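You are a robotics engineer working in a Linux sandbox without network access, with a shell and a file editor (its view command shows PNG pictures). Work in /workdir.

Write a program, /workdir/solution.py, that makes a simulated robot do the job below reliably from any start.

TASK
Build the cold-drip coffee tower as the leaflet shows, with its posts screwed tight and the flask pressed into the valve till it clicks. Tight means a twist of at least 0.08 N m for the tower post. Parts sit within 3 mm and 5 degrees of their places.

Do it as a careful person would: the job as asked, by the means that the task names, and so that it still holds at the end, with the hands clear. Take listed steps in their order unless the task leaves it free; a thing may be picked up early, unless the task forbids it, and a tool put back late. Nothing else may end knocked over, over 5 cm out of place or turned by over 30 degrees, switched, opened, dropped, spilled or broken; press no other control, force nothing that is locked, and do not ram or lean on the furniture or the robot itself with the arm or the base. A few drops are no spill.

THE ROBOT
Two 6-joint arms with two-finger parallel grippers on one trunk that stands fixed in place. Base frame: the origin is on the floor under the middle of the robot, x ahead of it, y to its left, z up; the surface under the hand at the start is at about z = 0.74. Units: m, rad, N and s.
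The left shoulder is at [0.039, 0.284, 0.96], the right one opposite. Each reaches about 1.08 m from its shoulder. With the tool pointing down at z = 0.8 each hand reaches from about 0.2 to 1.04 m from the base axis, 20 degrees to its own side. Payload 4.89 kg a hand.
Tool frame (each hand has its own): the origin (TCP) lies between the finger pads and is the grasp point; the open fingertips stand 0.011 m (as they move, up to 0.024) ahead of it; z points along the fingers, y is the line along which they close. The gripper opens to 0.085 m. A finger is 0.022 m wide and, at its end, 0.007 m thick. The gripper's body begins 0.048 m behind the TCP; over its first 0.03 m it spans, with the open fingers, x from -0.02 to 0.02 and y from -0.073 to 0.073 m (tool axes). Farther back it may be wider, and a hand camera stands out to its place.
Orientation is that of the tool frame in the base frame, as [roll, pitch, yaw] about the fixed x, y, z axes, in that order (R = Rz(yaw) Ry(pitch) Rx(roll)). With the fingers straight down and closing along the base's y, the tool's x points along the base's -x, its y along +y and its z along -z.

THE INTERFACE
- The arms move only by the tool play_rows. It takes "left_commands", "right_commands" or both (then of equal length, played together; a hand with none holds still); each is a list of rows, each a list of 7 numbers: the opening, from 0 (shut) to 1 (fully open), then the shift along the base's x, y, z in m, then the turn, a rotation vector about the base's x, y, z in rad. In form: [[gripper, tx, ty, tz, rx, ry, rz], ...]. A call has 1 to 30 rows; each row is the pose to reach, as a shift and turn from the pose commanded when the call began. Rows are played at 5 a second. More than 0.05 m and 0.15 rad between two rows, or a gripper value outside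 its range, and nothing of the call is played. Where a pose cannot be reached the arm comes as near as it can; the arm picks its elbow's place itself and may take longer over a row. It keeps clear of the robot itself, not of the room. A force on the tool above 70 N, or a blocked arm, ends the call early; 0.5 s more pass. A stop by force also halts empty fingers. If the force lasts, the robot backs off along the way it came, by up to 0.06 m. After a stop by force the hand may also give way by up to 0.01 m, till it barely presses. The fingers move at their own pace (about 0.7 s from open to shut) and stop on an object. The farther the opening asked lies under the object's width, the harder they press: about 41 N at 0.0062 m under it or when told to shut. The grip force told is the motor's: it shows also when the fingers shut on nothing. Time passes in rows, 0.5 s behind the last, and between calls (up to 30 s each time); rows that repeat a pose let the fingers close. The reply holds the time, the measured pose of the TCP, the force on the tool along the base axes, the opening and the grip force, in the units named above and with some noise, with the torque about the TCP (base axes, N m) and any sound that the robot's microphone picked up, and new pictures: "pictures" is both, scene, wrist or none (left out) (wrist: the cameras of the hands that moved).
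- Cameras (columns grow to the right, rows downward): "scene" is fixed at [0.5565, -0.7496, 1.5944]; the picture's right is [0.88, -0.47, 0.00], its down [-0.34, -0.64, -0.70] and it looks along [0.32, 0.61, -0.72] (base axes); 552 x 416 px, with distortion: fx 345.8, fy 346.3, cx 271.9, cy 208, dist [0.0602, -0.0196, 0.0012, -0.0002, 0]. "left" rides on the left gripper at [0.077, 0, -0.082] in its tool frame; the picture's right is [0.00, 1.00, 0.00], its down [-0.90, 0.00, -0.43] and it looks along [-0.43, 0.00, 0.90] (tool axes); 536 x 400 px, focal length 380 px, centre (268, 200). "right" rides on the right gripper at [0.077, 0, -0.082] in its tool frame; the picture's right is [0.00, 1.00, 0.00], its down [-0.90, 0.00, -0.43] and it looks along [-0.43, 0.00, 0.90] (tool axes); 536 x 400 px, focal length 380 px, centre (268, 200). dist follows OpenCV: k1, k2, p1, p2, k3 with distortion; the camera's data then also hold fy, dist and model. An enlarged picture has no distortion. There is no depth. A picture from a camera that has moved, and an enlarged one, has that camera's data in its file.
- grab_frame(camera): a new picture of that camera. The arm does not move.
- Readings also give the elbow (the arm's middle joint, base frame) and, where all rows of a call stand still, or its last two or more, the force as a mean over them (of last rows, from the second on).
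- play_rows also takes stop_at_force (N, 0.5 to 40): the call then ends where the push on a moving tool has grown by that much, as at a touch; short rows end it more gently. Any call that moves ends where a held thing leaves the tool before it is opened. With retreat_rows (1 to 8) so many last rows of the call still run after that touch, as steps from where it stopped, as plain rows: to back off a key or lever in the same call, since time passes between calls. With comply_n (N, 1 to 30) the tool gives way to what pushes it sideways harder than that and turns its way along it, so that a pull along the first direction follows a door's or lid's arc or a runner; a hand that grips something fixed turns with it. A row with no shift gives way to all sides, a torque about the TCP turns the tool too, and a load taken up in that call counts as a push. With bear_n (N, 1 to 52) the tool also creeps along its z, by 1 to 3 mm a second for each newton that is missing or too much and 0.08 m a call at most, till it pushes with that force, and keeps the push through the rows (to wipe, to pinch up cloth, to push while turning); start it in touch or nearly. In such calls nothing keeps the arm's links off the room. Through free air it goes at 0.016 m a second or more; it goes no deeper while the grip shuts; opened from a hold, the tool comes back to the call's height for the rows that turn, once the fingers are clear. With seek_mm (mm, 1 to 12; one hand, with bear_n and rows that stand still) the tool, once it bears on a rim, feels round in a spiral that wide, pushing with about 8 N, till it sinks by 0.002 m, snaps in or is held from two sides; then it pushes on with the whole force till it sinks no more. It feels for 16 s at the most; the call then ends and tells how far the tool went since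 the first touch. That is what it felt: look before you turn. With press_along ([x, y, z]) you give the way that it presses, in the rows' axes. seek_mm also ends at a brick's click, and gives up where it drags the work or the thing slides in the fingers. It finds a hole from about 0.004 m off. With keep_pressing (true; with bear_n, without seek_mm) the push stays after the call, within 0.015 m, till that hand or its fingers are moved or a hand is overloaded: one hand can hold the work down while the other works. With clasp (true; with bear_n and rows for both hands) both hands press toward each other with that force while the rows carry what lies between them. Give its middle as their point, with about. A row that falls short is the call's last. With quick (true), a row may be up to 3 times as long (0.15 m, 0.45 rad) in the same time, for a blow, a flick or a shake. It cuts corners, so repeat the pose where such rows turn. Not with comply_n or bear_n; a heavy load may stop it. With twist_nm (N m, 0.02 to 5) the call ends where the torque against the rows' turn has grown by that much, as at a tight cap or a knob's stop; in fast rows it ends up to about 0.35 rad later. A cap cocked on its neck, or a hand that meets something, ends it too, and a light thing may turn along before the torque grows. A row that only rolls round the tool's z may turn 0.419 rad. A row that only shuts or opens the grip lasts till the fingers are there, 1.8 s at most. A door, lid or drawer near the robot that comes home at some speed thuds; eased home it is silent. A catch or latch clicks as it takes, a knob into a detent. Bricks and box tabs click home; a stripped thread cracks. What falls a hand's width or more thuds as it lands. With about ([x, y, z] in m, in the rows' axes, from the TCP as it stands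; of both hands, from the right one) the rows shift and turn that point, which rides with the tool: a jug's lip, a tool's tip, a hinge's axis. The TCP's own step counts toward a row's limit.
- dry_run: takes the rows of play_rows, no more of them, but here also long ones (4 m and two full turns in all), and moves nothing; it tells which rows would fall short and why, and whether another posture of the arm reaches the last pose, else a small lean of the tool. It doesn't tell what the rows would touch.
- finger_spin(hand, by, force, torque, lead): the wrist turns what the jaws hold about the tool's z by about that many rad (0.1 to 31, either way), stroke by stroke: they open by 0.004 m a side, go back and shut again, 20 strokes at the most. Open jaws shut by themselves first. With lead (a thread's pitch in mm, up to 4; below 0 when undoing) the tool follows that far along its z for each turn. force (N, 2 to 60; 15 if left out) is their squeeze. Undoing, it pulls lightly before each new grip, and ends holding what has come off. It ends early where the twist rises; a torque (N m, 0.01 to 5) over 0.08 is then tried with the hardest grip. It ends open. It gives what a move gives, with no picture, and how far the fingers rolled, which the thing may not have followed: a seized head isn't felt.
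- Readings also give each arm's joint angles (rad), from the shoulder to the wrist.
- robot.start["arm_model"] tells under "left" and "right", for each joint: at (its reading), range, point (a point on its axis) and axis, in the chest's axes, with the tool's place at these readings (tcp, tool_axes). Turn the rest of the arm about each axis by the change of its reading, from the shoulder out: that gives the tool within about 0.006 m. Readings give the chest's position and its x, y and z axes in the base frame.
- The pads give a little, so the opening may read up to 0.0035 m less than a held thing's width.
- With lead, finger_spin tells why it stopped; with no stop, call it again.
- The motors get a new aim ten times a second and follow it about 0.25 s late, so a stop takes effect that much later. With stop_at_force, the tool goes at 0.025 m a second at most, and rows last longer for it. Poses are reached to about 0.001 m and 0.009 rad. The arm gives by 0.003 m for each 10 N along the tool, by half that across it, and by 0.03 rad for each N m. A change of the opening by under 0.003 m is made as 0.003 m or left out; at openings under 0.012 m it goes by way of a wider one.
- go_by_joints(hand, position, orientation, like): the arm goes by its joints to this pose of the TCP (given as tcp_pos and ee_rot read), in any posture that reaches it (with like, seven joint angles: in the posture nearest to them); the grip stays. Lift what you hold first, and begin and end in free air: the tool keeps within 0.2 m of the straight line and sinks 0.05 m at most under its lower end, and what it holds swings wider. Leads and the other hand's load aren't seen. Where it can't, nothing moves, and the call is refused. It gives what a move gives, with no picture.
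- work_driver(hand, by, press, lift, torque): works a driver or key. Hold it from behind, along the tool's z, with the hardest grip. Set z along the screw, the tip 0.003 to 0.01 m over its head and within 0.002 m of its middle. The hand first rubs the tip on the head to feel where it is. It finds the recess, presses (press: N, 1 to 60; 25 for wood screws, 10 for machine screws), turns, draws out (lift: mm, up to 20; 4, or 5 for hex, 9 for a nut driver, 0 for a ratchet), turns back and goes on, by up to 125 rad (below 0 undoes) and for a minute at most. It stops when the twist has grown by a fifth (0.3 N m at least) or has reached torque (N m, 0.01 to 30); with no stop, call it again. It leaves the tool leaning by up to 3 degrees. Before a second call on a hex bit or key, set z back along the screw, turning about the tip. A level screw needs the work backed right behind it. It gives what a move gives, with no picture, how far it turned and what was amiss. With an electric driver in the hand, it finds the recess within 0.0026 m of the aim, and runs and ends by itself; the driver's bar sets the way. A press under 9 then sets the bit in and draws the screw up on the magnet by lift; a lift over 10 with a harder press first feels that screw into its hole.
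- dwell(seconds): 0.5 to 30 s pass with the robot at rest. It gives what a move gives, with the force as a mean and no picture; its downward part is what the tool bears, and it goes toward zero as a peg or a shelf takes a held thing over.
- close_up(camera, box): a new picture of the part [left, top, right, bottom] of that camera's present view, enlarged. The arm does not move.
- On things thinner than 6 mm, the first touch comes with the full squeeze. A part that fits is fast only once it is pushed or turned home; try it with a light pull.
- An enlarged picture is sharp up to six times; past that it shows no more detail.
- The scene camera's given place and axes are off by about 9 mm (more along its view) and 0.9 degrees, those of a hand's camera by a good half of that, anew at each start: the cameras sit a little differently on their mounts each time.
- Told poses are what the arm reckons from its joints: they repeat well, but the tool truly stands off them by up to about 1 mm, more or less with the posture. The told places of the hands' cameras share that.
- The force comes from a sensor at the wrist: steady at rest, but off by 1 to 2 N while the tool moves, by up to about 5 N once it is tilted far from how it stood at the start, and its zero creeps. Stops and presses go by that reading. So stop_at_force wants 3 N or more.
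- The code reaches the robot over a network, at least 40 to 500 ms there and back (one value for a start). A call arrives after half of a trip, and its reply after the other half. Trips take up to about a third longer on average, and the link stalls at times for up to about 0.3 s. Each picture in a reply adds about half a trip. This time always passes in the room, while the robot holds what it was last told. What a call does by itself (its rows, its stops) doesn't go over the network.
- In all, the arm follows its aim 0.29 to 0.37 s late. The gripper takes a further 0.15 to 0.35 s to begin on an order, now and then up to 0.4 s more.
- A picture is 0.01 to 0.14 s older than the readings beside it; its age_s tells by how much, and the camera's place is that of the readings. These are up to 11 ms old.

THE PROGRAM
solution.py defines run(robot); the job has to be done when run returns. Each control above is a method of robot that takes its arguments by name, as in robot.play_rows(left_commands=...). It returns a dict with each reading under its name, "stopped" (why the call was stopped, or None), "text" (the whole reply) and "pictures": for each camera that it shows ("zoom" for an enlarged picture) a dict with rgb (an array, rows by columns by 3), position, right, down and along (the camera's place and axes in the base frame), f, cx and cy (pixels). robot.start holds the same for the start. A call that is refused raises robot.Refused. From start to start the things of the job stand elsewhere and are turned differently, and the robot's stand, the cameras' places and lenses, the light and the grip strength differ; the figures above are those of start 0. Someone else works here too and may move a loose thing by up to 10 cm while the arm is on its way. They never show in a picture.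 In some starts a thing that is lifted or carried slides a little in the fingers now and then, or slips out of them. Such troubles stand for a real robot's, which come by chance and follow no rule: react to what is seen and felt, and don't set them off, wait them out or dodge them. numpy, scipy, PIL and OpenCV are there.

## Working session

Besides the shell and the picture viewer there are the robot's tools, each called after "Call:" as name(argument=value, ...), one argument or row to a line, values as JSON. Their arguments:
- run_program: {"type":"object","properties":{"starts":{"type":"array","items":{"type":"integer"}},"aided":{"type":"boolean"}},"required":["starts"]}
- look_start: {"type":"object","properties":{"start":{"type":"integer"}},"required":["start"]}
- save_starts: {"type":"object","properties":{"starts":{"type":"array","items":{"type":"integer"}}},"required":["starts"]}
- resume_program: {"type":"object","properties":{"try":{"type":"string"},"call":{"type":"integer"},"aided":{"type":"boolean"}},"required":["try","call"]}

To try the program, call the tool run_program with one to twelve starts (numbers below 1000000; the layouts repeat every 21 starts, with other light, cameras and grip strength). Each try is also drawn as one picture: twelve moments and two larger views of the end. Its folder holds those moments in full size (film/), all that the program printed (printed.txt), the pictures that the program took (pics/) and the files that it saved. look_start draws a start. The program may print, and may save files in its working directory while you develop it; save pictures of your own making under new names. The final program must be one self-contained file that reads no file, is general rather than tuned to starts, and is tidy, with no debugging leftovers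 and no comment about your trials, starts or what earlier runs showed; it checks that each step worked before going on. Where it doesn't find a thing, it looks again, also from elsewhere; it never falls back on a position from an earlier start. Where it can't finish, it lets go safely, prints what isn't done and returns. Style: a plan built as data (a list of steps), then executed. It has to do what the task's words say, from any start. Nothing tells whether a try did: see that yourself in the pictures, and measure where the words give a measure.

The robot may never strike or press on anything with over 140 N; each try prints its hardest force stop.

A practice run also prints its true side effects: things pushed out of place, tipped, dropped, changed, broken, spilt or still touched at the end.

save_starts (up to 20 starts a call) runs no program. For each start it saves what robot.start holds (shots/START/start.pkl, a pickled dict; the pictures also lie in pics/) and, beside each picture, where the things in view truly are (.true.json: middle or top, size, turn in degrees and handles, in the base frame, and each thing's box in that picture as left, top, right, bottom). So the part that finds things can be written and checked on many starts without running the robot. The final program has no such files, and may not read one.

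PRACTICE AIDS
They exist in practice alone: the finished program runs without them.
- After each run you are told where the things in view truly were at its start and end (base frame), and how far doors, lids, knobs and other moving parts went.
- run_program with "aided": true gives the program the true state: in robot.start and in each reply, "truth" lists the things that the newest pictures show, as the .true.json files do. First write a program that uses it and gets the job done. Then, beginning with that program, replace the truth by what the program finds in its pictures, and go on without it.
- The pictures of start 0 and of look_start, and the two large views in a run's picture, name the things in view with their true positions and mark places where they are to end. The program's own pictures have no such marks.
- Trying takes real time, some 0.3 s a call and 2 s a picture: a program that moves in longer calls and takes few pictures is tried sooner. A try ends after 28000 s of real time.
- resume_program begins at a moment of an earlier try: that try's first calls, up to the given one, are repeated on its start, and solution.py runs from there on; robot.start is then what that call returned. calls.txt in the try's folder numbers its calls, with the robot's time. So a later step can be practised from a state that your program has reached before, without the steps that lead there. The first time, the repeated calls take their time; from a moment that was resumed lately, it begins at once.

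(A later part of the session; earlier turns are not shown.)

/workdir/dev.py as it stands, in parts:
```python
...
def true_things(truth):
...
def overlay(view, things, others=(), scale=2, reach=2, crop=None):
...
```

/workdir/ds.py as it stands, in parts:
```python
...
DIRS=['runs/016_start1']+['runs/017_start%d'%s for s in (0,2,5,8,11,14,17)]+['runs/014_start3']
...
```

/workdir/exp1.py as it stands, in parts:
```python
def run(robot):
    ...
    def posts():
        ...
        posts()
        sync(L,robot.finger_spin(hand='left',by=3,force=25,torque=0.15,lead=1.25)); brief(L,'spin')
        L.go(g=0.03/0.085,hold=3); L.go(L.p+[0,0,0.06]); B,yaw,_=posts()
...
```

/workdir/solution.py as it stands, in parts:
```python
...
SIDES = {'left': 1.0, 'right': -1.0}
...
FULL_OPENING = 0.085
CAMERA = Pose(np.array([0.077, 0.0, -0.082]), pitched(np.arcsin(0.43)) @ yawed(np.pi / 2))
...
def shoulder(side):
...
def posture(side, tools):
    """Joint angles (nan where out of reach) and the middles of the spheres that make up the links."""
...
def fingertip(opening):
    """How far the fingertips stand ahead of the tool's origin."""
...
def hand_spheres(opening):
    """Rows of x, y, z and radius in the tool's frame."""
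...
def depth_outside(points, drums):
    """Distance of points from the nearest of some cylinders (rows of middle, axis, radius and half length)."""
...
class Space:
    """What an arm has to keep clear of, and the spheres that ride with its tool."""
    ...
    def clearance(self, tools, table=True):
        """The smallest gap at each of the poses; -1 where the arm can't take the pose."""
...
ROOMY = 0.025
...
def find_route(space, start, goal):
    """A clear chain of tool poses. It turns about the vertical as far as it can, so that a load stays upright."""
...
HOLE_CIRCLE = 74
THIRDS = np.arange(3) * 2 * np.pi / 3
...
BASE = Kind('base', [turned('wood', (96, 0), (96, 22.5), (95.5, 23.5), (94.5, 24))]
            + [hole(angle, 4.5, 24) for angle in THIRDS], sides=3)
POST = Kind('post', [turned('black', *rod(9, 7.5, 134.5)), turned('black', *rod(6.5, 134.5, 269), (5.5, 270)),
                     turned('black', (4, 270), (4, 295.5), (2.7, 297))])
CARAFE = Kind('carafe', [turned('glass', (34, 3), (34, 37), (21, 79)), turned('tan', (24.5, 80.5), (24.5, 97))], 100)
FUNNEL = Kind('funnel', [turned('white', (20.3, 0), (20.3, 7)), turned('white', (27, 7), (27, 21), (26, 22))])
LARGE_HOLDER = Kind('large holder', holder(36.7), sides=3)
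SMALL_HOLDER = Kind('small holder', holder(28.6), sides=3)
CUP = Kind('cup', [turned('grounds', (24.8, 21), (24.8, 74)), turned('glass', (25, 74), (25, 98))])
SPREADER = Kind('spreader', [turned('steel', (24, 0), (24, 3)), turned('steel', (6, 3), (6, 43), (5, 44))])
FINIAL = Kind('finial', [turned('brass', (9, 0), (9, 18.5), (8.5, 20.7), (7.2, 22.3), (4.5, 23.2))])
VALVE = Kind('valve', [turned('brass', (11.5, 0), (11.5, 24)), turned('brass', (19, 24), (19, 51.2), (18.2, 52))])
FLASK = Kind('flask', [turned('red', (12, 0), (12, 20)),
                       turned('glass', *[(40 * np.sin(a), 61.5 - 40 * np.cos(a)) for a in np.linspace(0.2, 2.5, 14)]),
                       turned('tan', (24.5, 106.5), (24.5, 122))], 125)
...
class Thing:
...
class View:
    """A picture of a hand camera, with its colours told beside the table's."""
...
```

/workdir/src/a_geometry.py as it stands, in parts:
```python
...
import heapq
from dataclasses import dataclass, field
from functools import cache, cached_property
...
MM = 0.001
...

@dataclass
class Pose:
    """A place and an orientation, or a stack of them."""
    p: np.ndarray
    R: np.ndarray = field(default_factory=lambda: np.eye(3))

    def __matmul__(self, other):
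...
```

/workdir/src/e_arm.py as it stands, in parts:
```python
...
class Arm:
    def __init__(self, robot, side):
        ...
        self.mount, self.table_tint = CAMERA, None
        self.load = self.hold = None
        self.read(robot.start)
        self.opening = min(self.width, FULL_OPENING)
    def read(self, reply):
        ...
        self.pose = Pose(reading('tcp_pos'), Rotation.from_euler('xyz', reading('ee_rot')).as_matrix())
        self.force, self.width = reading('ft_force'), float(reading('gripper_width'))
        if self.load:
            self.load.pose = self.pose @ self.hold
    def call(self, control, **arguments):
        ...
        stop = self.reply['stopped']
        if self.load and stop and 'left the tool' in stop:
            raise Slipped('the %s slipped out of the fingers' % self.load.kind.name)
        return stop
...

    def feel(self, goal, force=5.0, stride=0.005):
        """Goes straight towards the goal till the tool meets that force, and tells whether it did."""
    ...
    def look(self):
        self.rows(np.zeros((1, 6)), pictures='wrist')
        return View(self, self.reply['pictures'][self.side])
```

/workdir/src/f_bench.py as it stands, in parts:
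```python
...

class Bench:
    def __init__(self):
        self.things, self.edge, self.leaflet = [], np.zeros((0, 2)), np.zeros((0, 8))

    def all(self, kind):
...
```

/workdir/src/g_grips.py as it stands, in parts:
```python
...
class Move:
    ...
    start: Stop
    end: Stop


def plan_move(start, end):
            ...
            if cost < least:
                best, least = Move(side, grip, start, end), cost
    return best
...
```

View /workdir/v/leaf.png

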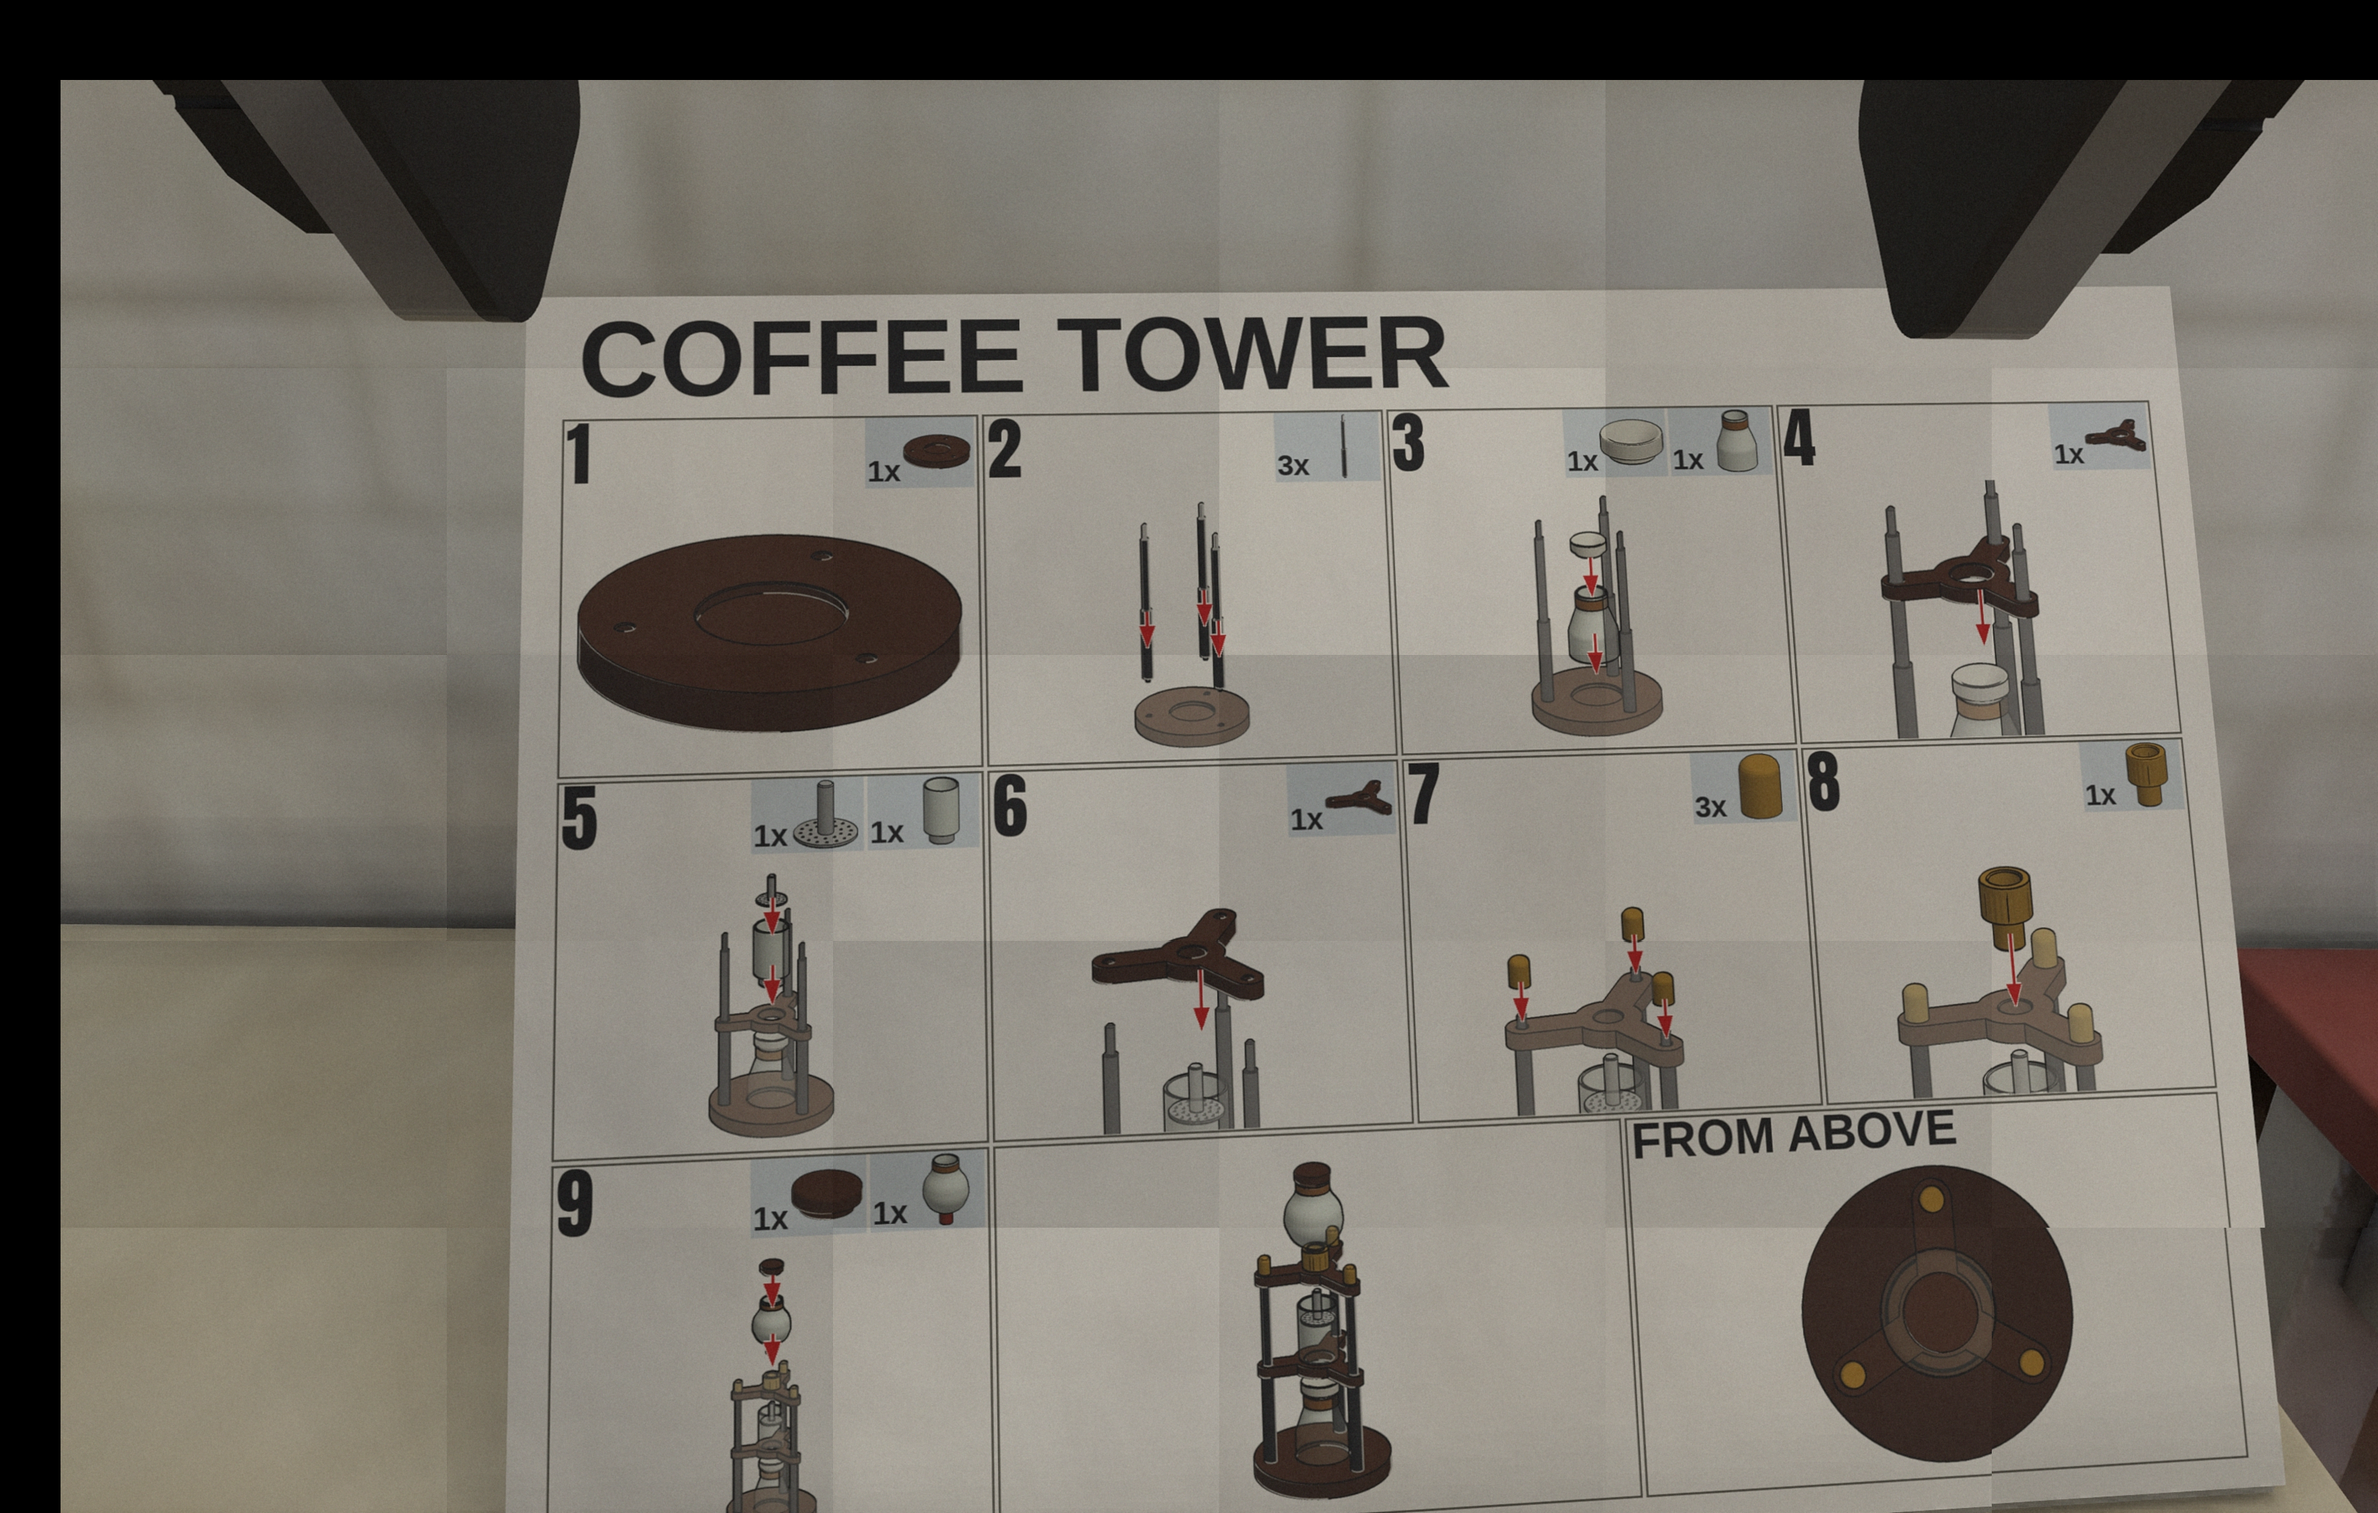

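```bash
cd /workdir; python3 - <<'EOF'
s=open('src/e_arm.py').read()
s=s.replace("        self.load = self.hold = None\n","        self.load = self.hold = self.hold_seen = self.way_out = None\n")
s=s.replace("        self.force, self.width = reading('ft_force'), float(reading('gripper_width'))\n","        self.force, self.torque, self.width = reading('ft_force'), reading('ft_torque'), float(reading('gripper_width'))\n")
s=s.replace("""        if self.load and stop and 'left the tool' in stop:
""","""        if self.load and ('left the tool' in (stop or '') or self.width < self.opening + 0.002):
""")
s=s.replace("""    def feel(self, goal""","""    def bring(self, pose):
        \"\"\"Puts the load in this pose, or in one that is only turned about the load's axis.\"\"\"
        self.settle(alike(self.load, pose) @ self.hold.inverse())
        self.settle(self.pose.shifted(pose.p - self.load.pose.p))

    def nudge(self, by):
        \"\"\"A small shift, after which the force is read at rest.\"\"\"
        self.rows([[*by, 0, 0, 0]] * 3)

    def feel(self, goal""")
s=s.replace("""        return View(self, self.reply['pictures'][self.side])
""","""        remember(self)  # DEV
        return View(self, self.reply['pictures'][self.side])


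def alike(thing, pose):
    \"\"\"The pose, turned about its axis as near to the thing's own as the part's shape allows.\"\"\"
    spin = Pose(pose.p, pose.R.T @ swing(thing.pose.axis, pose.axis) @ thing.pose.R).yaw
    return pose.spun(spin - wrapped(spin, 2 * np.pi / thing.kind.sides) if thing.kind.sides else spin)
""")
open('src/e_arm.py','w').write(s)
EOF
cat > src/h_hands.py <<'EOF'
# ---------------------------------------------------------------- looking, taking and leaving

SAFE_HEIGHT = 1.14
SQUEEZE = 0.009
IN_HAND = [0.005, 0.0005, 0.005, 0.005, 0.1, 0.005]
NEAR = [0.002, 0.002, FIRM, FIRM, FIRM]


def parking(side):
    return Pose(np.array([0.45, 0.55 * SIDES[side], SAFE_HEIGHT]), FINGERS_DOWN)


def survey_poses(side):
    sign, far = SIDES[side], pitched(0.45) @ FINGERS_DOWN @ yawed(2.6 * SIDES[side])
    return [Pose(np.array([x, y * sign, SAFE_HEIGHT]), R) for x, y, R in (
        (0.6, 0.45, FINGERS_DOWN), (0.6, 0.13, FINGERS_DOWN), (0.82, 0.1, yawed(-0.35 * sign) @ far), (0.84, 0.42, far))]


def backed(tool, distance):
    return tool.shifted(-distance * tool.axis)


class Hands:
    """Both arms at the bench. One works while the other is parked."""

    def __init__(self, robot):
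        self.arms, self.bench = {side: Arm(robot, side) for side in SIDES}, Bench()

    def space(self, arm, *without):
        spheres = hand_spheres(max(arm.width, arm.opening))
        if arm.load:
            skin = arm.hold.place(arm.load.kind.skin)
            spheres = np.vstack([spheres, np.c_[skin, np.full(len(skin), 0.004)]])
        return Space(arm.side, self.bench.drums(*without), spheres)

    def route(self, arm, goal):
        space = self.space(arm)
        path = find_route(space, arm.pose, goal)
        arm.follow(path, np.clip(0.8 * space.clearance(path)[1:], 0.008, 0.04))

    def park(self, *arms):
        for arm in arms:
            if norm(arm.pose.p - parking(arm.side).p) > 0.02:
                self.route(arm, parking(arm.side))

    def travel(self, arm, goal):
        self.park(*[other for other in self.arms.values() if other is not arm])
        self.route(arm, goal)

    def leave(self, arm):
        """Goes back out of a tight place by the way it came."""
        if arm.way_out:
            way_out, arm.way_out = arm.way_out, None
            arm.shift(Pose(arm.pose.p + (way_out.p - arm.pose.p) * min(1, 0.02 / (norm(way_out.p - arm.pose.p) + 1e-6)),
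                           arm.pose.R), 0.006)
            arm.shift(way_out)

    def look(self, arm):
        """Takes a picture, and notes any loose part that has gone from its place."""
        view = arm.look()
        for thing in self.bench.present():
            if thing.state == 'loose' and view.lacks(thing):
                thing.state = 'lost'
                say('gone:', thing.kind.name)  # DEV
        return view

    def look_at(self, point, distance, tilts=(0.0, 0.3, 0.6), unlike=()):
        """Looks at a point, from another side than in the given views."""
        turns = np.array([yawed(heading) @ pitched(tilt) @ FINGERS_DOWN @ yawed(roll) for tilt in tilts
                          for heading in np.arange(16) * np.pi / 8 for roll in np.arange(8) * np.pi / 4])
        cameras = Pose(point - distance * turns[:, :, 2], turns)
        tools, options = cameras @ CAMERA.inverse(), []
        sight_lines = point - np.linspace(0.06, distance, 12)[:, None, None] * cameras.axis
        cost = 20 * np.maximum(0.02 - depth_outside(sight_lines, self.bench.drums()).min(0), 0)
        cost += sum(6 * np.maximum(cameras.axis @ view.camera.axis - 0.75, 0) for view in unlike)
        cost[tools.p[:, 0] < 0.42] = np.inf
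        for arm in self.arms.values():
            arm.opening = FULL_OPENING
            space = self.space(arm)
            total = cost + awkwardness(space, [tools]) + 10 * (space.clearance(tools) < ROOMY)
            total += norm(tools.p - arm.pose.p, axis=1) + 0.1 * norm(turn_of(tools.R @ arm.pose.R.T), axis=1)
            options.append((total.min(), arm, tools[total.argmin()]))
        least, arm, tool = min(options, key=lambda option: option[0])
        if least > 10:
            raise Trouble('no place to look from')
        self.travel(arm, tool)
        return self.look(arm)

    def find_again(self, thing):
        """Looks for a part where it was last, and then all over the table."""
        last = np.r_[thing.middle[:2].clip([0.6, -0.5], [0.95, 0.6]), TABLE]
        places = [last, last] + sorted((np.array([x, y, TABLE]) for x in (0.65, 0.92) for y in (-0.45, -0.15, 0.15, 0.5)),
                                       key=lambda place: norm(place - last))
        views = []
        for place in places:
            views.append(self.look_at(place, 0.42, unlike=views[-1:]))
            if len(views) > 1 and self.bench.search(thing, views, True):
                close = []
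                for _ in range(2):
                    close.append(self.look_at(thing.middle, 0.2 + thing.kind.height / 3, unlike=close))
                if self.bench.search(thing, close, True):
                    say('found again', thing.kind.name, thing.middle, 'tilt', np.degrees(thing.pose.tilt))  # DEV
                    return
                thing.state, views = 'lost', views + close
        raise Trouble('the %s is nowhere in view' % thing.kind.name)

    def locate(self, thing, view):
        """Fits a part in a close view. If it isn't where it was, the move has to be planned anew."""
        before = thing.pose
        body = loose_body(thing)
        if thing.kind is POST and before.tilt < 0.1:
            body = Body([thing], [0.005, 0.005, FIRM, 0.02, 0.02, FIRM], Pose(before.p))
        fit([body], [view], self.bench.present(), (16, 8, 4, 2))
        say('locate', thing.kind.name, (thing.pose.p - before.p) / MM, 'tilt', np.degrees(thing.pose.tilt), 'support', body.support)  # DEV
        show(view, [thing], self.bench.present())  # DEV
        if thing.state == 'lost' or not body.found:
            thing.pose, thing.state = before, 'lost'
            raise Trouble('the %s is not where it was' % thing.kind.name)
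        if norm(thing.middle - before.place(thing.kind.middle)) > 0.008:
            raise Trouble('the %s has shifted' % thing.kind.name)

    def see_hold(self, arm, view):
        """How the load sits in the fingers by this picture, or None if it doesn't show."""
        ghost = Thing(arm.load.kind, arm.pose @ (arm.hold_seen or arm.hold))
        body = fit([Body([ghost], IN_HAND, arm.pose)], [view], self.bench.present(arm.load), (24, 12, 4, 2))
        seen = arm.pose.inverse() @ ghost.pose
        say('  hold', (seen.p - arm.hold.p) / MM, np.degrees(turn_of(seen.R @ arm.hold.R.T)), 'support', body.support, body.marks)  # DEV
        show(view, [ghost], self.bench.present(arm.load))  # DEV
        return seen if body.found else None

    def check_hold(self, arm, view):
        """Takes up any slide of the load since it was last seen. A post is long enough to be measured outright."""
        seen, before = self.see_hold(arm, view), arm.hold_seen
        if seen and (arm.load.kind is POST or not before):
            arm.hold = arm.hold_seen = seen
        elif seen and norm(seen.place(arm.load.kind.skin) - before.place(arm.load.kind.skin), axis=1).max() > 0.001:
            arm.hold, arm.hold_seen = seen @ before.inverse() @ arm.hold, seen
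            say('  SLID')  # DEV
        arm.load.pose = arm.pose @ arm.hold

    def take(self, thing, move):
        arm, grip = self.arms[move.side], move.grip
        thing.pose, rise = move.start.best(move.side, grip)[1], move.start.rise(grip)
        say('take', thing.kind.name, arm.side, 'tilt', np.degrees(np.arccos(-grip.tool.R[2, 2])), 'under' if grip.tool.R[2, 0] <= 0 else 'over')  # DEV
        arm.opening = grip.width + TAKING_PLAY
        self.travel(arm, backed(thing.pose @ grip.tool, rise))
        self.locate(thing, self.look(arm))
        tool = thing.pose @ grip.tool
        arm.way_out = backed(tool, rise)
        arm.shift(backed(tool, min(rise, STANDOFF) - 0.02 + max(0, rise - STANDOFF)))
        if arm.feel(tool, 6):
            raise Trouble('the fingers met something on their way to the %s' % thing.kind.name)
        arm.settle(tool)
        arm.set_opening(grip.width - SQUEEZE)
        say('  width', arm.width / MM, 'force', arm.force)  # DEV
        if not -0.005 < arm.width - grip.width < 0.002:
            arm.set_opening(grip.width + TAKING_PLAY)
            thing.state = 'lost'
            raise Trouble('the fingers did not close on the %s' % thing.kind.name)
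        contact = Pose(tool.p + (fingertip(grip.width) - 0.01) * tool.axis, arm.pose.R)
        hold = contact.inverse() @ thing.pose
        hold = Pose(arm.pose.inverse().place(contact.p) * [1, 0, 1]) @ Pose(np.zeros(3), swing(hold.axis, hold.axis * [1, 0, 1])) @ hold
        arm.load, arm.hold, arm.hold_seen, thing.state = thing, hold, None, 'held'
        arm.way_out = arm.pose.shifted(rise * UP)
        arm.hold_seen = self.see_hold(arm, arm.look())
        self.leave(arm)
        return arm

    def let_go(self, arm, state):
        thing, arm.load = arm.load, None
        thing.state = state
        arm.set_opening(arm.opening + SQUEEZE + LEAVING_PLAY + MM * (arm.opening == 0))
        self.leave(arm)

    def carry(self, arm, move):
        """Takes the load to above the end of its move."""
        pose = move.end.best(move.side, move.grip)[1]
        self.travel(arm, (pose @ arm.hold.inverse()).shifted(move.end.rise(move.grip) * UP))
        arm.way_out = arm.pose
        return pose

    def set_down(self, arm, move):
        thing, pose = arm.load, self.carry(arm, move)
        self.check_hold(arm, self.look(arm))
        arm.bring(pose.shifted(0.025 * UP))
        touched = arm.feel(arm.pose.shifted(-0.016 * UP)) or arm.feel(arm.pose.shifted(-0.016 * UP), 3, 0.0015)
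        over = thing.pose.p[2] - pose.p[2]
        say('set down', thing.kind.name, pose.p, touched, over / MM)  # DEV
        if over > 0.006:
            raise Trouble('the %s met something above the table' % thing.kind.name)
        self.let_go(arm, 'loose')
        thing.pose = pose
EOF
cat > src/i_build.py <<'EOF'
# ---------------------------------------------------------------- building

LEAD, THREAD_DEPTH = 1.25, 3.5 * MM
STROKE, TIGHT = 0.4, 0.15
RECESS_FLOOR = TABLE + 0.018


@dataclass(eq=False)
class Step:
    """A part goes onto another, with its lowest point so high above the other's. The last stretch is inside."""
    words: str
    action: object
    part: Kind = None
    onto: Kind = None
    height: float = 0
    inside: float = 0
    corner: int = None


def bearers(bench, step):
    """The built parts that take the step's part."""
    things = [thing for thing in bench.all(step.onto) if thing.state == 'built']
    if step.onto is POST:
        base = bench.all(BASE)[0].pose
        things.sort(key=lambda post: (bearing(base.inverse().place(post.pose.p)) + 1) % (2 * np.pi))
        return things if step.corner is None else things[step.corner:step.corner + 1]
    return things


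def goal(bench, step):
    things = bearers(bench, step)
    middle = np.mean([thing.pose.p for thing in things], 0)
    frame = Pose(middle + step.height * MM * UP, yawed(bearing(things[0].pose.p - middle)))
    if step.part is POST:
        return frame.shifted(HOLE_CIRCLE * MM * level(things[0].pose.yaw + THIRDS[step.corner]))
    return frame


def tower_stop(bench, step, thing):
    return Stop(bench, thing, goal(bench, step), False, step.inside * MM)


def next_part(bench, step):
    """A part for the step. Of several, one that isn't hemmed in by the others comes first."""
    return min((thing for thing in bench.all(step.part) if thing.state != 'built'),
               key=lambda thing: thing.pose.p[1] + thing.pose.p[0] / 2)


def foresee(bench, site, plan):
    """For each step that fits a part: the step, its part and the bench as it will be by then."""
    copies = {thing: Thing(thing.kind, thing.pose, thing.state) for thing in bench.things}
    later = replace(bench, things=list(copies.values()))
    base = later.all(BASE)[0]
    base.pose, base.state = Pose(site, base.pose.R), 'built'
    for step in plan:
        if step.onto:
            part = next_part(later, step)
            yield step, next(thing for thing in copies if copies[thing] is part), later, part
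            part.pose, part.state = goal(later, step), 'built'


def plan_relay(bench, thing, site, later, part, step):
    """A move to a free spot from which the part can go into the tower by the time of its step."""
    start, end = Stop(bench, thing, thing.pose, True), tower_stop(later, step, part)
    best, least = None, np.inf
    for count, pose in enumerate(free_spots(bench, thing, site)):
        onward = plan_move(Stop(later, part, pose, True), end)
        move = onward and plan_move(start, Stop(bench, thing, pose, False))
        if move and move.cost + onward.cost < least:
            best, least = move, move.cost + onward.cost
        if least < EASY + 0.3 * count:
            break
    return best


EASY = 4.0


class Builder(Hands):
    def __init__(self, robot, plan):
        super().__init__(robot)
        self.plan, self.done = plan, {}

    def tower(self):
        return [thing for thing in self.bench.things if thing.state == 'built']

    def survey(self, step):
        bench, views = self.bench, []
        for arm in self.arms.values():
            arm.shift(Pose(np.r_[arm.pose.p[:2], max(SAFE_HEIGHT, arm.pose.p[2])], arm.pose.R), 0.04)
        bench.things = []
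        for arm in self.arms.values():
            for pose in survey_poses(arm.side):
                self.travel(arm, pose)
                views.append(arm.look())
        bench.map_table(views)
        bench.take_stock(views)
        bench.calibrate(views)
        for place in [(x, y, TABLE) for y in (-0.3, 0.0, 0.4) for x in (0.65, 0.9)]:
            if bench.missing():
                views.append(self.look_at(np.array(place), 0.5, (0.0, 0.3)))
                bench.take_stock(views)
        if set(bench.missing()) - {BLOCK}:
            raise Trouble('not in view: ' + ', '.join(kind.name for kind in bench.missing()))
        for arm in reversed(self.arms.values()):
            views += self.circle_base(arm)
        bench.calibrate(views)
        bench.refit(views)
        bench.calibrate(views)
        bench.map_table(views)
        audit(self)  # DEV

    def circle_base(self, arm):
        """Views of the base from near and far with the wrist rolled, which tell how the camera sits."""
        top, views = self.bench.all(BASE)[0].pose.p + BASE.height * UP, []
        tilts, headings = (grid.ravel() for grid in np.meshgrid(np.arange(0, 0.8, 0.1), np.arange(-0.9, 1, 0.3)))
        leans = yawed(bearing(top - shoulder(arm.side)) + headings) @ pitched(tilts) @ FINGERS_DOWN
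        for distance, roll in ((0.3, 2), (0.3, 0), (0.3, -2), (0.13, -2), (0.13, 0), (0.13, 2)):
            tools = backed(Pose(top, leans @ yawed(roll * SIDES[arm.side])), distance)
            cost = awkwardness(self.space(arm), [tools]) + tilts + 0.1 * np.abs(headings)
            if cost.min() < 2:
                self.travel(arm, tools[cost.argmin()])
                views.append(arm.look())
        return views

    def find_lost(self):
        for thing in self.bench.things:
            if thing.state == 'lost':
                self.find_again(thing)

    def next_relay(self, site):
        """The next part to put aside, being in the base's way or out of reach once the tower stands, and its move."""
        hemmed_in = None
        for step, thing, later, part in foresee(self.bench, site, self.plan):
            if crowding(self.bench, thing, site[None])[0] > 0 and thing.kind is not POST or not plan_move(
                    Stop(later, part, part.pose, True), tower_stop(later, step, part)):
                move = plan_relay(self.bench, thing, site, later, part, step)
                if move:
                    return thing, move
                if crowding(self.bench, thing, site[None])[0] > 0:
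                    hemmed_in = thing
        if hemmed_in:
            raise Trouble('no way to put the %s aside' % hemmed_in.kind.name)
        return None

    def place_base(self, step):
        """Clears a site that both arms reach, and slides the base there."""
        base, site = self.bench.all(BASE)[0], choose_site(self.bench)
        say('site', site, 'from', base.pose.p)  # DEV
        for _ in range(20):
            self.find_lost()
            relay = self.next_relay(site)
            if relay:
                self.set_down(self.take(*relay), relay[1])
            elif norm(site - base.pose.p) > 0.008:
                self.slide_base(base, site)
            else:
                base.state = 'built'
                return base
        raise Trouble('the base did not get to its site')

    def slide_base(self, base, site):
        """Draws the base along by its recess, with the fingers shut."""
        way = (site - base.pose.p) / norm(site - base.pose.p)
        tilts, headings, rolls = (grid.ravel() for grid in np.meshgrid(np.arange(0, 0.7, 0.1), np.arange(-1.2, 1.3, 0.3),
                                                                       np.arange(12) * np.pi / 6))
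        options = []
        for arm in self.arms.values():
            turns = yawed(bearing(base.pose.p - shoulder(arm.side)) + headings) @ pitched(tilts) @ FINGERS_DOWN @ yawed(rolls)
            tips = np.linspace(base.pose.p + 0.014 * way, site + 0.026 * way, 5) + (RECESS_FLOOR - TABLE) * UP
            tips = np.vstack([tips, tips[[0, -1]] + STANDOFF * UP])
            cost = 2 * tilts + 0.3 * np.abs(np.sin(rolls)) + awkwardness(
                Space(arm.side, self.bench.drums(base), hand_spheres(0)), [backed(Pose(tip, turns), fingertip(0)) for tip in tips])
            options.append((cost.min(), arm, backed(Pose(tips[0], turns[cost.argmin()]), fingertip(0))))
        least, arm, tool = min(options, key=lambda option: option[0])
        if least == np.inf:
            raise Trouble('the base is out of reach')
        arm.opening, before = 0.0, base.pose.p
        self.travel(arm, tool.shifted(STANDOFF * UP))
        self.locate(base, self.look(arm))
        if any(thing.state == 'lost' for thing in self.bench.things):
            return
        tool = tool.shifted(base.pose.p - before)
        arm.shift(tool.shifted(0.02 * UP))
        arm.way_out = tool.shifted(STANDOFF * UP)
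        if not arm.feel(tool.shifted(-0.008 * UP), 4, 0.002):
            raise Trouble('the fingers did not find the recess')
        say('recess at', (arm.pose.p - tool.p) / MM, arm.side, 'tilt', np.degrees(np.arccos(-tool.R[2, 2])))  # DEV
        whole = site - base.pose.p + 0.008 * way
        count = int(norm(whole) / 0.004) + 1
        for rows in np.array_split(np.arange(count), count // 30 + 1):
            arm.rows([[*(whole * (row + 1) / count), 0, 0, 0] for row in range(len(rows))], bear_n=15, press_along=[0, 0, -1])
        base.pose, arm.way_out = Pose(site, base.pose.R), arm.pose.shifted(STANDOFF * UP)
        self.leave(arm)
        views = [self.look_at(site, 0.33, (0.0, 0.2))]
        if not self.bench.search(base, views, False):
            base.state = 'lost'
        say('base now', (base.pose.p - site) / MM)  # DEV

    def fit_part(self, step):
        """Takes a part, by way of a free spot if it has to be gripped anew, and seats it in the tower."""
        self.find_lost()
        bench, thing = self.bench, next_part(self.bench, step)
        for _ in range(2):
            move = plan_move(Stop(bench, thing, thing.pose, True), tower_stop(bench, step, thing))
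            if move:
                break
            relay = plan_relay(bench, thing, bench.all(BASE)[0].pose.p, bench, thing, step)
            if relay:
                self.set_down(self.take(thing, relay), relay)
        else:
            raise Trouble('no grip takes the %s to its place' % thing.kind.name)
        arm = self.take(thing, move)
        self.carry(arm, move)
        self.seat(arm, step)
        if thing.kind is FLASK:
            self.press(arm, goal(bench, step))
        self.let_go(arm, 'loose')
        thing.pose = alike(thing, goal(bench, step))
        self.confirm(thing, self.look(arm))
        return thing

    def sight_tower(self, view, things):
        """Fits the whole tower, and then these parts of it."""
        present = self.bench.present()
        base = self.bench.all(BASE)[0]
        before = base.pose
        body = fit([Body(self.tower(), [0.01, 0.01, FIRM, FIRM, FIRM, 0.1], Pose(base.pose.p))], [view], present, (12, 6, 2))
        say('  tower', (base.pose.p - before.p)[:2] / MM, np.degrees(wrapped(base.pose.yaw - before.yaw)), 'support', body.support, body.marks)  # DEV
        if not body.found:
            raise Trouble('the tower is not where it was')
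        if base not in things:
            middle = Pose(np.mean([thing.pose.p for thing in things], 0))
            body = fit([Body(things, NEAR + [0.02 if len(things) > 1 else FIRM], middle)], [view], present, (4, 2))
            say('  bearer', (np.mean([thing.pose.p for thing in things], 0) - middle.p)[:2] / MM, 'support', body.support, body.marks)  # DEV
        show(view, self.tower(), present)  # DEV

    def seat(self, arm, step):
        bench, inside = self.bench, step.inside * MM
        for attempt in range(3):
            for _ in range(2):
                view = self.look(arm)
                self.check_hold(arm, view)
                self.sight_tower(view, bearers(bench, step))
                place = goal(bench, step)
                over = arm.load.pose.p[2] - place.p[2]
                if over < inside + 0.1:
                    break
                arm.bring(place.shifted(over * UP))
                if arm.feel(arm.pose.shifted((inside + 0.06 - over) * UP), 6):
                    raise Trouble('the hand met the tower')
            arm.bring(place.shifted((inside + 0.02) * UP))
            arm.bring(place.shifted((inside + 0.004) * UP))
            arm.way_out = Pose(np.r_[arm.pose.p[:2], arm.way_out.p[2]], arm.pose.R)
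            if self.work_in(arm, place, min(0.0025, inside / 2) + 0.008 * (step.part is FLASK)):
                return
            arm.shift(arm.pose.shifted((place.p[2] + inside + 0.045 - arm.load.pose.p[2]) * UP), 0.008)
        raise Trouble('the %s does not go into its place' % step.part.name)

    def work_in(self, arm, place, near_enough):
        """Lowers the load, and gives way sideways to whatever it meets. Tells whether it got home."""
        arm.nudge(np.zeros(3))
        free_force, free_torque, blocks = arm.force, arm.torque, 0
        while blocks < 7:
            left = arm.load.pose.p[2] - place.p[2]
            touched = arm.feel(arm.pose.shifted(-min(left + 0.004, 0.035) * UP), 4, 0.002)
            say('  felt', touched, (arm.load.pose.p - place.p) / MM, arm.force - free_force)  # DEV
            arm.nudge(-0.001 * touched * UP)
            push, left = arm.force - free_force, arm.load.pose.p[2] - place.p[2]
            twist = arm.torque - free_torque - np.cross(arm.load.pose.p - arm.pose.p, push)
            say('   then', (arm.load.pose.p - place.p) / MM, push, 'twist', twist * 100)  # DEV
            if left < near_enough and (touched or left < -0.003):
                return True
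            sideways = push * [1, 1, 0]
            if touched and push[2] > 2:
                blocks += 1
                way = sideways if norm(sideways) > 0.25 * push[2] else np.cross(twist, UP)
                arm.nudge(0.003 * UP + 0.0007 * way / (norm(way) + 1e-9))
            elif norm(sideways) > 1.5:
                arm.nudge(0.00012 * sideways)
            blocks += 0.25
        return False

    def press(self, arm, place):
        """Presses the flask down till it clicks, and keeps the push upright as it grows."""
        for _ in range(25):
            arm.nudge(np.array([0, 0, -0.001]))
            say('  press', (arm.load.pose.p - place.p) / MM, arm.force, arm.width / MM, {k: v for k, v in arm.reply.items() if 'sound' in k or 'hear' in k or 'micro' in k})  # DEV
            if 'click' in arm.reply['text']:
                say(arm.reply['text'][-400:], list(arm.reply))  # DEV
                return
            if arm.force[2] > 50:
                break
            arm.nudge(0.00012 * arm.force * [1, 1, 0])

    def confirm(self, thing, view):
        """Checks that a part that was let go of has stayed in its place."""
        place = thing.pose
        body = fit([Body([thing], NEAR + [FIRM], Pose(place.p))], [view], self.bench.present(), (6, 3, 2))
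        say('confirm', thing.kind.name, (thing.pose.p - place.p) / MM, 'support', body.support, body.marks)  # DEV
        show(view, [thing], self.bench.present())  # DEV
        if not body.found or norm(thing.pose.p - place.p) > 0.004:
            thing.state = 'lost'
            raise Trouble('the %s did not stay in its place' % thing.kind.name)
        thing.pose, thing.state = place, 'built'

    def screw_post(self, step):
        """Turns the post by its tip, stroke by stroke, till the twist rises."""
        post = self.done[self.plan[self.plan.index(step) - 1]]
        grip, options = grips(POST)[0], []
        for arm in self.arms.values():
            space = Space(arm.side, self.bench.drums(post), hand_spheres(0.022, 0.014))
            tools = (post.pose @ grip.tool).spun(np.arange(32) * STROKE)
            cost = awkwardness(space, [tools, tools.shifted(0.05 * UP)])
            rolls = posture(arm.side, tools)[0][:, 5]
            cost[1:][np.abs(np.diff(rolls)) > 1] = np.inf
            options += [(cost[first:first + rows + 1].max() - 0.3 * rows, arm, first, rows)
                        for first in range(16) for rows in range(2, 14)]
        least, arm, first, rows = min(options, key=lambda option: option[0])
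        if least == np.inf:
            raise Trouble('the post is out of reach')
        arm.opening = 0.022
        self.travel(arm, (post.pose @ grip.tool).spun(first * STROKE).shifted(0.05 * UP))
        self.sight_tower(self.look(arm), self.bench.all(BASE))
        tool = (post.pose @ grip.tool).spun(first * STROKE)
        arm.way_out = tool.shifted(0.05 * UP)
        arm.settle(tool.shifted(0.035 * UP))
        if arm.feel(tool, 6):
            raise Trouble('the fingers met the post')
        arm.settle(tool)
        turned_by, angles = 0, np.arange(1, rows + 1) * STROKE
        while turned_by < 36:
            arm.set_opening(0.0)
            say('  stroke', arm.side, rows, 'width', arm.width / MM, arm.force)  # DEV
            if arm.width < 0.003:
                raise Trouble('the post is not between the fingers')
            start = arm.pose
            stop = arm.rows([[0, 0, -angle * LEAD * MM / (2 * np.pi), 0, 0, -angle] for angle in angles], twist_nm=0.12)
            angle = (start.yaw - arm.pose.yaw + 0.3) % (2 * np.pi) - 0.3
            turned_by += angle
            arm.set_opening(0.02)
            back = np.linspace(0, angle, int(abs(angle) / STROKE) + 2)[1:]
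            arm.rows([[0, 0, (start.p - arm.pose.p)[2] * share / angle, 0, 0, share] for share in back])
            arm.settle(tool, 0.4 * MM)
            if stop:
                break
        stop = arm.call('finger_spin', hand=arm.side, by=3, force=25, torque=TIGHT, lead=LEAD)
        say('screwed', turned_by, stop, arm.reply.get('fingers rolled'))  # DEV
        arm.set_opening(0.022)
        self.leave(arm)
        if not stop or 'torque' not in stop:
            raise Trouble('the post did not come tight')
        post.pose = post.pose.shifted(-THREAD_DEPTH * UP)
        return post

    def recover(self):
        for arm in self.arms.values():
            if arm.load and arm.width < arm.opening + 0.002:
                arm.load.state, arm.load = 'lost', None
            self.leave(arm)
EOF
cat > src/j_plan.py <<'EOF'
# ---------------------------------------------------------------- the leaflet's steps

FIT, SCREW = Builder.fit_part, Builder.screw_post
PLAN = [
    Step('find the parts', Builder.survey),
    Step('set the base in its place', Builder.place_base),
    Step('stand the first post in its hole', FIT, POST, BASE, height=20, inside=4, corner=0),
    Step('screw the first post tight', SCREW),
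    Step('stand the second post in its hole', FIT, POST, BASE, height=20, inside=4, corner=1),
    Step('screw the second post tight', SCREW),
    Step('stand the third post in its hole', FIT, POST, BASE, height=20, inside=4, corner=2),
    Step('screw the third post tight', SCREW),
    Step('put the carafe in the recess', FIT, CARAFE, BASE, height=18, inside=6),
    Step('put the funnel on the carafe', FIT, FUNNEL, CARAFE, height=93, inside=7),
    Step('slide the large holder down the posts', FIT, LARGE_HOLDER, POST, height=134.5, inside=162.5),
    Step('put the cup in the large holder', FIT, CUP, LARGE_HOLDER, height=-3, inside=18),
    Step('lay the spreader in the cup', FIT, SPREADER, CUP, height=74, inside=24),
    Step('put the small holder on the posts', FIT, SMALL_HOLDER, POST, height=270, inside=27),
    Step('cap the first post', FIT, FINIAL, POST, height=285, inside=12, corner=0),
    Step('cap the second post', FIT, FINIAL, POST, height=285, inside=12, corner=1),
    Step('cap the third post', FIT, FINIAL, POST, height=285, inside=12, corner=2),
    Step('put the valve in the small holder', FIT, VALVE, SMALL_HOLDER, height=-9, inside=24),
    Step('press the flask into the valve till it clicks', FIT, FLASK, VALVE, height=32, inside=20),
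    Step('put the lid on the flask', FIT, LID, FLASK, height=117, inside=8),
]
ATTEMPTS = 1


def run(robot):
    builder, attempts = Builder(robot, PLAN), dict.fromkeys(PLAN, 0)
    restore(builder)  # DEV
    while len(builder.done) < len(PLAN):
        step = next(step for step in PLAN if step not in builder.done)
        if attempts[step] == ATTEMPTS:
            break
        attempts[step] += 1
        checkpoint(builder, step)  # DEV
        try:
            builder.done[step] = step.action(builder, step)
        except Trouble as trouble:
            print('%s: %s' % (step.words, trouble))
            say('TROUBLE', trouble)  # DEV
            builder.recover()
    for step in PLAN:
        if step not in builder.done:
            print('not done:', step.words)
            break  # DEV
EOF
python3 - <<'EOF'
s=open('src/f_bench.py').read()
s=s.replace("""class Bench:
    def __init__(self):
        self.things, self.edge, self.leaflet = [], np.zeros((0, 2)), np.zeros((0, 8))
""","""@dataclass
class Bench:
    things: list = field(default_factory=list)
    edge: np.ndarray = None
    leaflet: np.ndarray = field(default_factory=lambda: np.zeros((0, 8)))
""")
open('src/f_bench.py','w').write(s)
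s=open('src/g_grips.py').read()
s=s.replace("    end: Stop\n","    end: Stop\n    cost: float\n").replace("Move(side, grip, start, end), cost","Move(side, grip, start, end, cost), cost")
open('src/g_grips.py','w').write(s)
s=open('src/a_geometry.py').read()
s=s.replace("import dataclass, field","import dataclass, field, replace")
open('src/a_geometry.py','w').write(s)
EOF
cat >> dev.py <<'EOF'
STATE=dict(n=0,calls=0,quiet=False,shown=0)
def say(*a):
    if STATE['quiet']: return
    def f(x):
        if isinstance(x,np.ndarray): return '['+' '.join(('%.3f' if 0.4<abs(x.ravel()[-1])<1.3 and x.size==3 and 0.4<x[0]<1.2 and 0.73<x[2]<1.3 and abs(x[1])<0.8 else '%.1f')%v for v in x.ravel())+']'
        if isinstance(x,(float,np.floating)): return '%.2f'%x
        return str(x)
    with open('log.txt','a') as o: print('%d/%d'%(STATE['calls'],STATE['n']),*map(f,a),file=o)
def remember(arm):
    STATE['n']+=1; pic=arm.reply['pictures'][arm.side]
    pickle.dump(dict(pic=pic,side=arm.side,tcp=arm.pose.p,R=arm.pose.R,width=arm.width,mount=(arm.mount.p,arm.mount.R),tint=arm.table_tint,
        truth=arm.reply.get('truth'),things=[(t.kind.name,t.pose.p,t.pose.R,t.state) for t in STATE['builder'].bench.things]),open('view%03d.pkl'%STATE['n'],'wb'))
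    STATE['raw']=pic['rgb']
def show(view,things,others):
    view.raw=STATE['raw']; im=overlay(view,things,others,scale=1); STATE['shown']+=1
    im=np.ascontiguousarray(im); cv2.putText(im,'%d %s'%(STATE['n'],things[0].kind.name),(4,392),0,0.6,(255,255,0),2)
    cv2.imwrite('fit%03d_%03d.jpg'%(STATE['n'],STATE['shown']),im[...,::-1],[cv2.IMWRITE_JPEG_QUALITY,92])
def audit(b):
    say('mounts',*[(CAMERA.inverse()@a.mount).p/MM for a in b.arms.values()],[(t.kind.name,t.middle.round(3)[:2].tolist()) for t in b.bench.things if t.kind in (FLASK,BLOCK)])
ALLK={k.name:k for k in (BASE,POST,CARAFE,FUNNEL,LARGE_HOLDER,SMALL_HOLDER,CUP,SPREADER,FINIAL,VALVE,FLASK,LID,RACK,BLOCK)}
def checkpoint(b,step):
    k=b.plan.index(step); say('== step',k,step.words,'t',max(a.reply['time_s'] for a in b.arms.values()))
    T=b.bench.things
    pickle.dump(dict(things=[(t.kind.name,t.pose.p,t.pose.R,t.state) for t in T],edge=b.bench.edge,leaflet=b.bench.leaflet,calls=STATE['calls'],n=STATE['n'],
        arms={s:(a.mount.p,a.mount.R,a.table_tint,a.opening) for s,a in b.arms.items()},done={b.plan.index(s):(T.index(t) if t in T else None) for s,t in b.done.items()}),open('state%02d_%d.pkl'%(k,STATE['calls']),'wb'))
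def load_state(b,f):
    d=pickle.load(open(f,'rb')) if isinstance(f,str) else f; T=[Thing(ALLK[n],Pose(p,R),s) for n,p,R,s in d['things']]
    b.bench.things,b.bench.edge,b.bench.leaflet=T,d['edge'],d['leaflet']
    for s,(p,R,tint,o) in d['arms'].items(): a=b.arms[s]; a.mount,a.table_tint,a.opening=Pose(p,R),tint,o
    b.done={b.plan[k]:(None if i is None else T[i]) for k,i in d['done'].items()}; STATE['calls'],STATE['n']=d['calls'],d['n']
RESUME=None
def restore(b):
    STATE['builder']=b
    class Counting:
        def __init__(s,r): s.r=r; s.Refused=r.Refused
        def __getattr__(s,name):
            def f(**k):
                STATE['calls']+=1; return getattr(s.r,name)(**k)
            return f
    for a in b.arms.values(): a.robot=Counting(a.robot)
    if RESUME:
        import base64; load_state(b,pickle.loads(base64.b64decode(RESUME)))
EOF
cat > mk.sh <<'EOF'
#!/bin/bash
# ./mk.sh [state.pkl] : dev build (with optional resume state).  ./mk.sh final : tidy build
cd /workdir
if [ "$1" = final ]; then ./build.sh src/*.py; sed -i '/# DEV$/d' solution.py; python3 -m py_compile solution.py; exit; fi
: > v/resume.py
[ -n "$1" ] && python3 -c "import base64,sys;print('RESUME=%r'%base64.b64encode(open('$1','rb').read()).decode())" > v/resume.py
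[ -f tweak.py ] && cat tweak.py >> v/resume.py
./build.sh src/*.py dev.py v/resume.py
EOF
chmod +x mk.sh
cat > plan_test.py <<'EOF'
exec(open('ds.py').read())
import sys,os
STATE['quiet']=True
def bench_of(s):
    st=pickle.load(open('shots/%d/start.pkl'%s,'rb')); import json
    truth={}
    for f in glob.glob('shots/%d/pics/*scene.true.json'%s):
        j=json.load(open(f)); truth=j['things'] if isinstance(j,dict) else j
    T=true_things(truth); posts=sorted([t for t in T if t.kind is POST],key=lambda t:t.pose.p[1])
    T.append(Thing(RACK,Pose(posts[1].pose.p*[1,1,0]+TABLE*UP,yawed(bearing(posts[0].pose.p-posts[2].pose.p))),'fixed'))
    f=[t for t in T if t.kind is FLASK][0]; b=Bench(T,np.array([[0.555,-0.6],[1.25,-0.6],[1.25,0.8],[0.555,0.8]]))
    d=[d for d in DIRS if d.endswith('start%d'%s)]
    if d:
        k=pickle.load(open(d[0]+'/bench.pk','rb')); b.edge,b.leaflet=k['edge'],k['leaflet']; T+=[Thing(BLOCK,Pose(p,R),'fixed') for n,p,R in k['fixed'] if n=='block']
    elif f.pose.tilt<0.1: T.append(Thing(BLOCK,Pose(f.pose.p*[1,1,0]+TABLE*UP),'fixed'))
    return b
def desc(m): return '%s%d%s:%.1f'%(m.side[0],np.degrees(np.arccos(-m.grip.tool.R[2,2])).round(),'u' if m.grip.tool.R[2,0]<=0 else 'o',m.cost) if m else 'NONE'
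for s in map(int,sys.argv[1:]):
    b=bench_of(s); B=Builder.__new__(Builder); B.bench,B.plan=b,PLAN; t0=time.time(); base=b.all(BASE)[0]
    site=choose_site(b); print(s,len(b.things),base.pose.p[:2],'->',site[:2],end=' ')
    try:
        for _ in range(12):
            r=B.next_relay(site)
            if not r: break
            t,m=r; t.pose=m.end.best(m.side,m.grip)[1]; print(t.kind.name,desc(m),end='; ')
    except Trouble as e: print('TROUBLE',e)
    print('\n    ',' '.join(step.part.name[:3]+' '+desc(plan_move(Stop(later,part,part.pose,True),tower_stop(later,step,part))) for step,thing,later,part in foresee(b,site,PLAN)),'%.0fs'%(time.time()-t0),flush=True)
EOF
export OMP_NUM_THREADS=1 OPENBLAS_NUM_THREADS=1; timeout 500 python3 plan_test.py 0 1 2>&1 | tail -20
```

```text
0 18 [0.758 0.097] -> [0.675 0.035] carafe r0u:0.7; 
     pos l12o:0.7 pos l12o:0.7 pos l12o:0.8 car r0u:0.6 fun r0u:0.8 lar l25u:1.3 cup r0u:0.6 spr r0u:0.9 sma l0u:0.9 fin r25o:1.2 fin r12o:1.2 fin l12o:1.1 val r25o:1.1 fla l12o:0.9 lid r25o:1.2 66s
1 18 [0.798 0.078] -> [0.7  0.01] spreader r0u:0.4; 
     pos l25o:0.9 pos l25o:0.8 pos l12o:0.7 car r0u:1.3 fun r0u:0.8 lar l25u:1.3 cup r0u:0.6 spr r0u:0.9 sma l0u:0.9 fin r0u:1.0 fin r12o:1.2 fin r25o:1.2 val l55u:2.0 fla r25o:1.0 lid r25o:1.2 69s
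```

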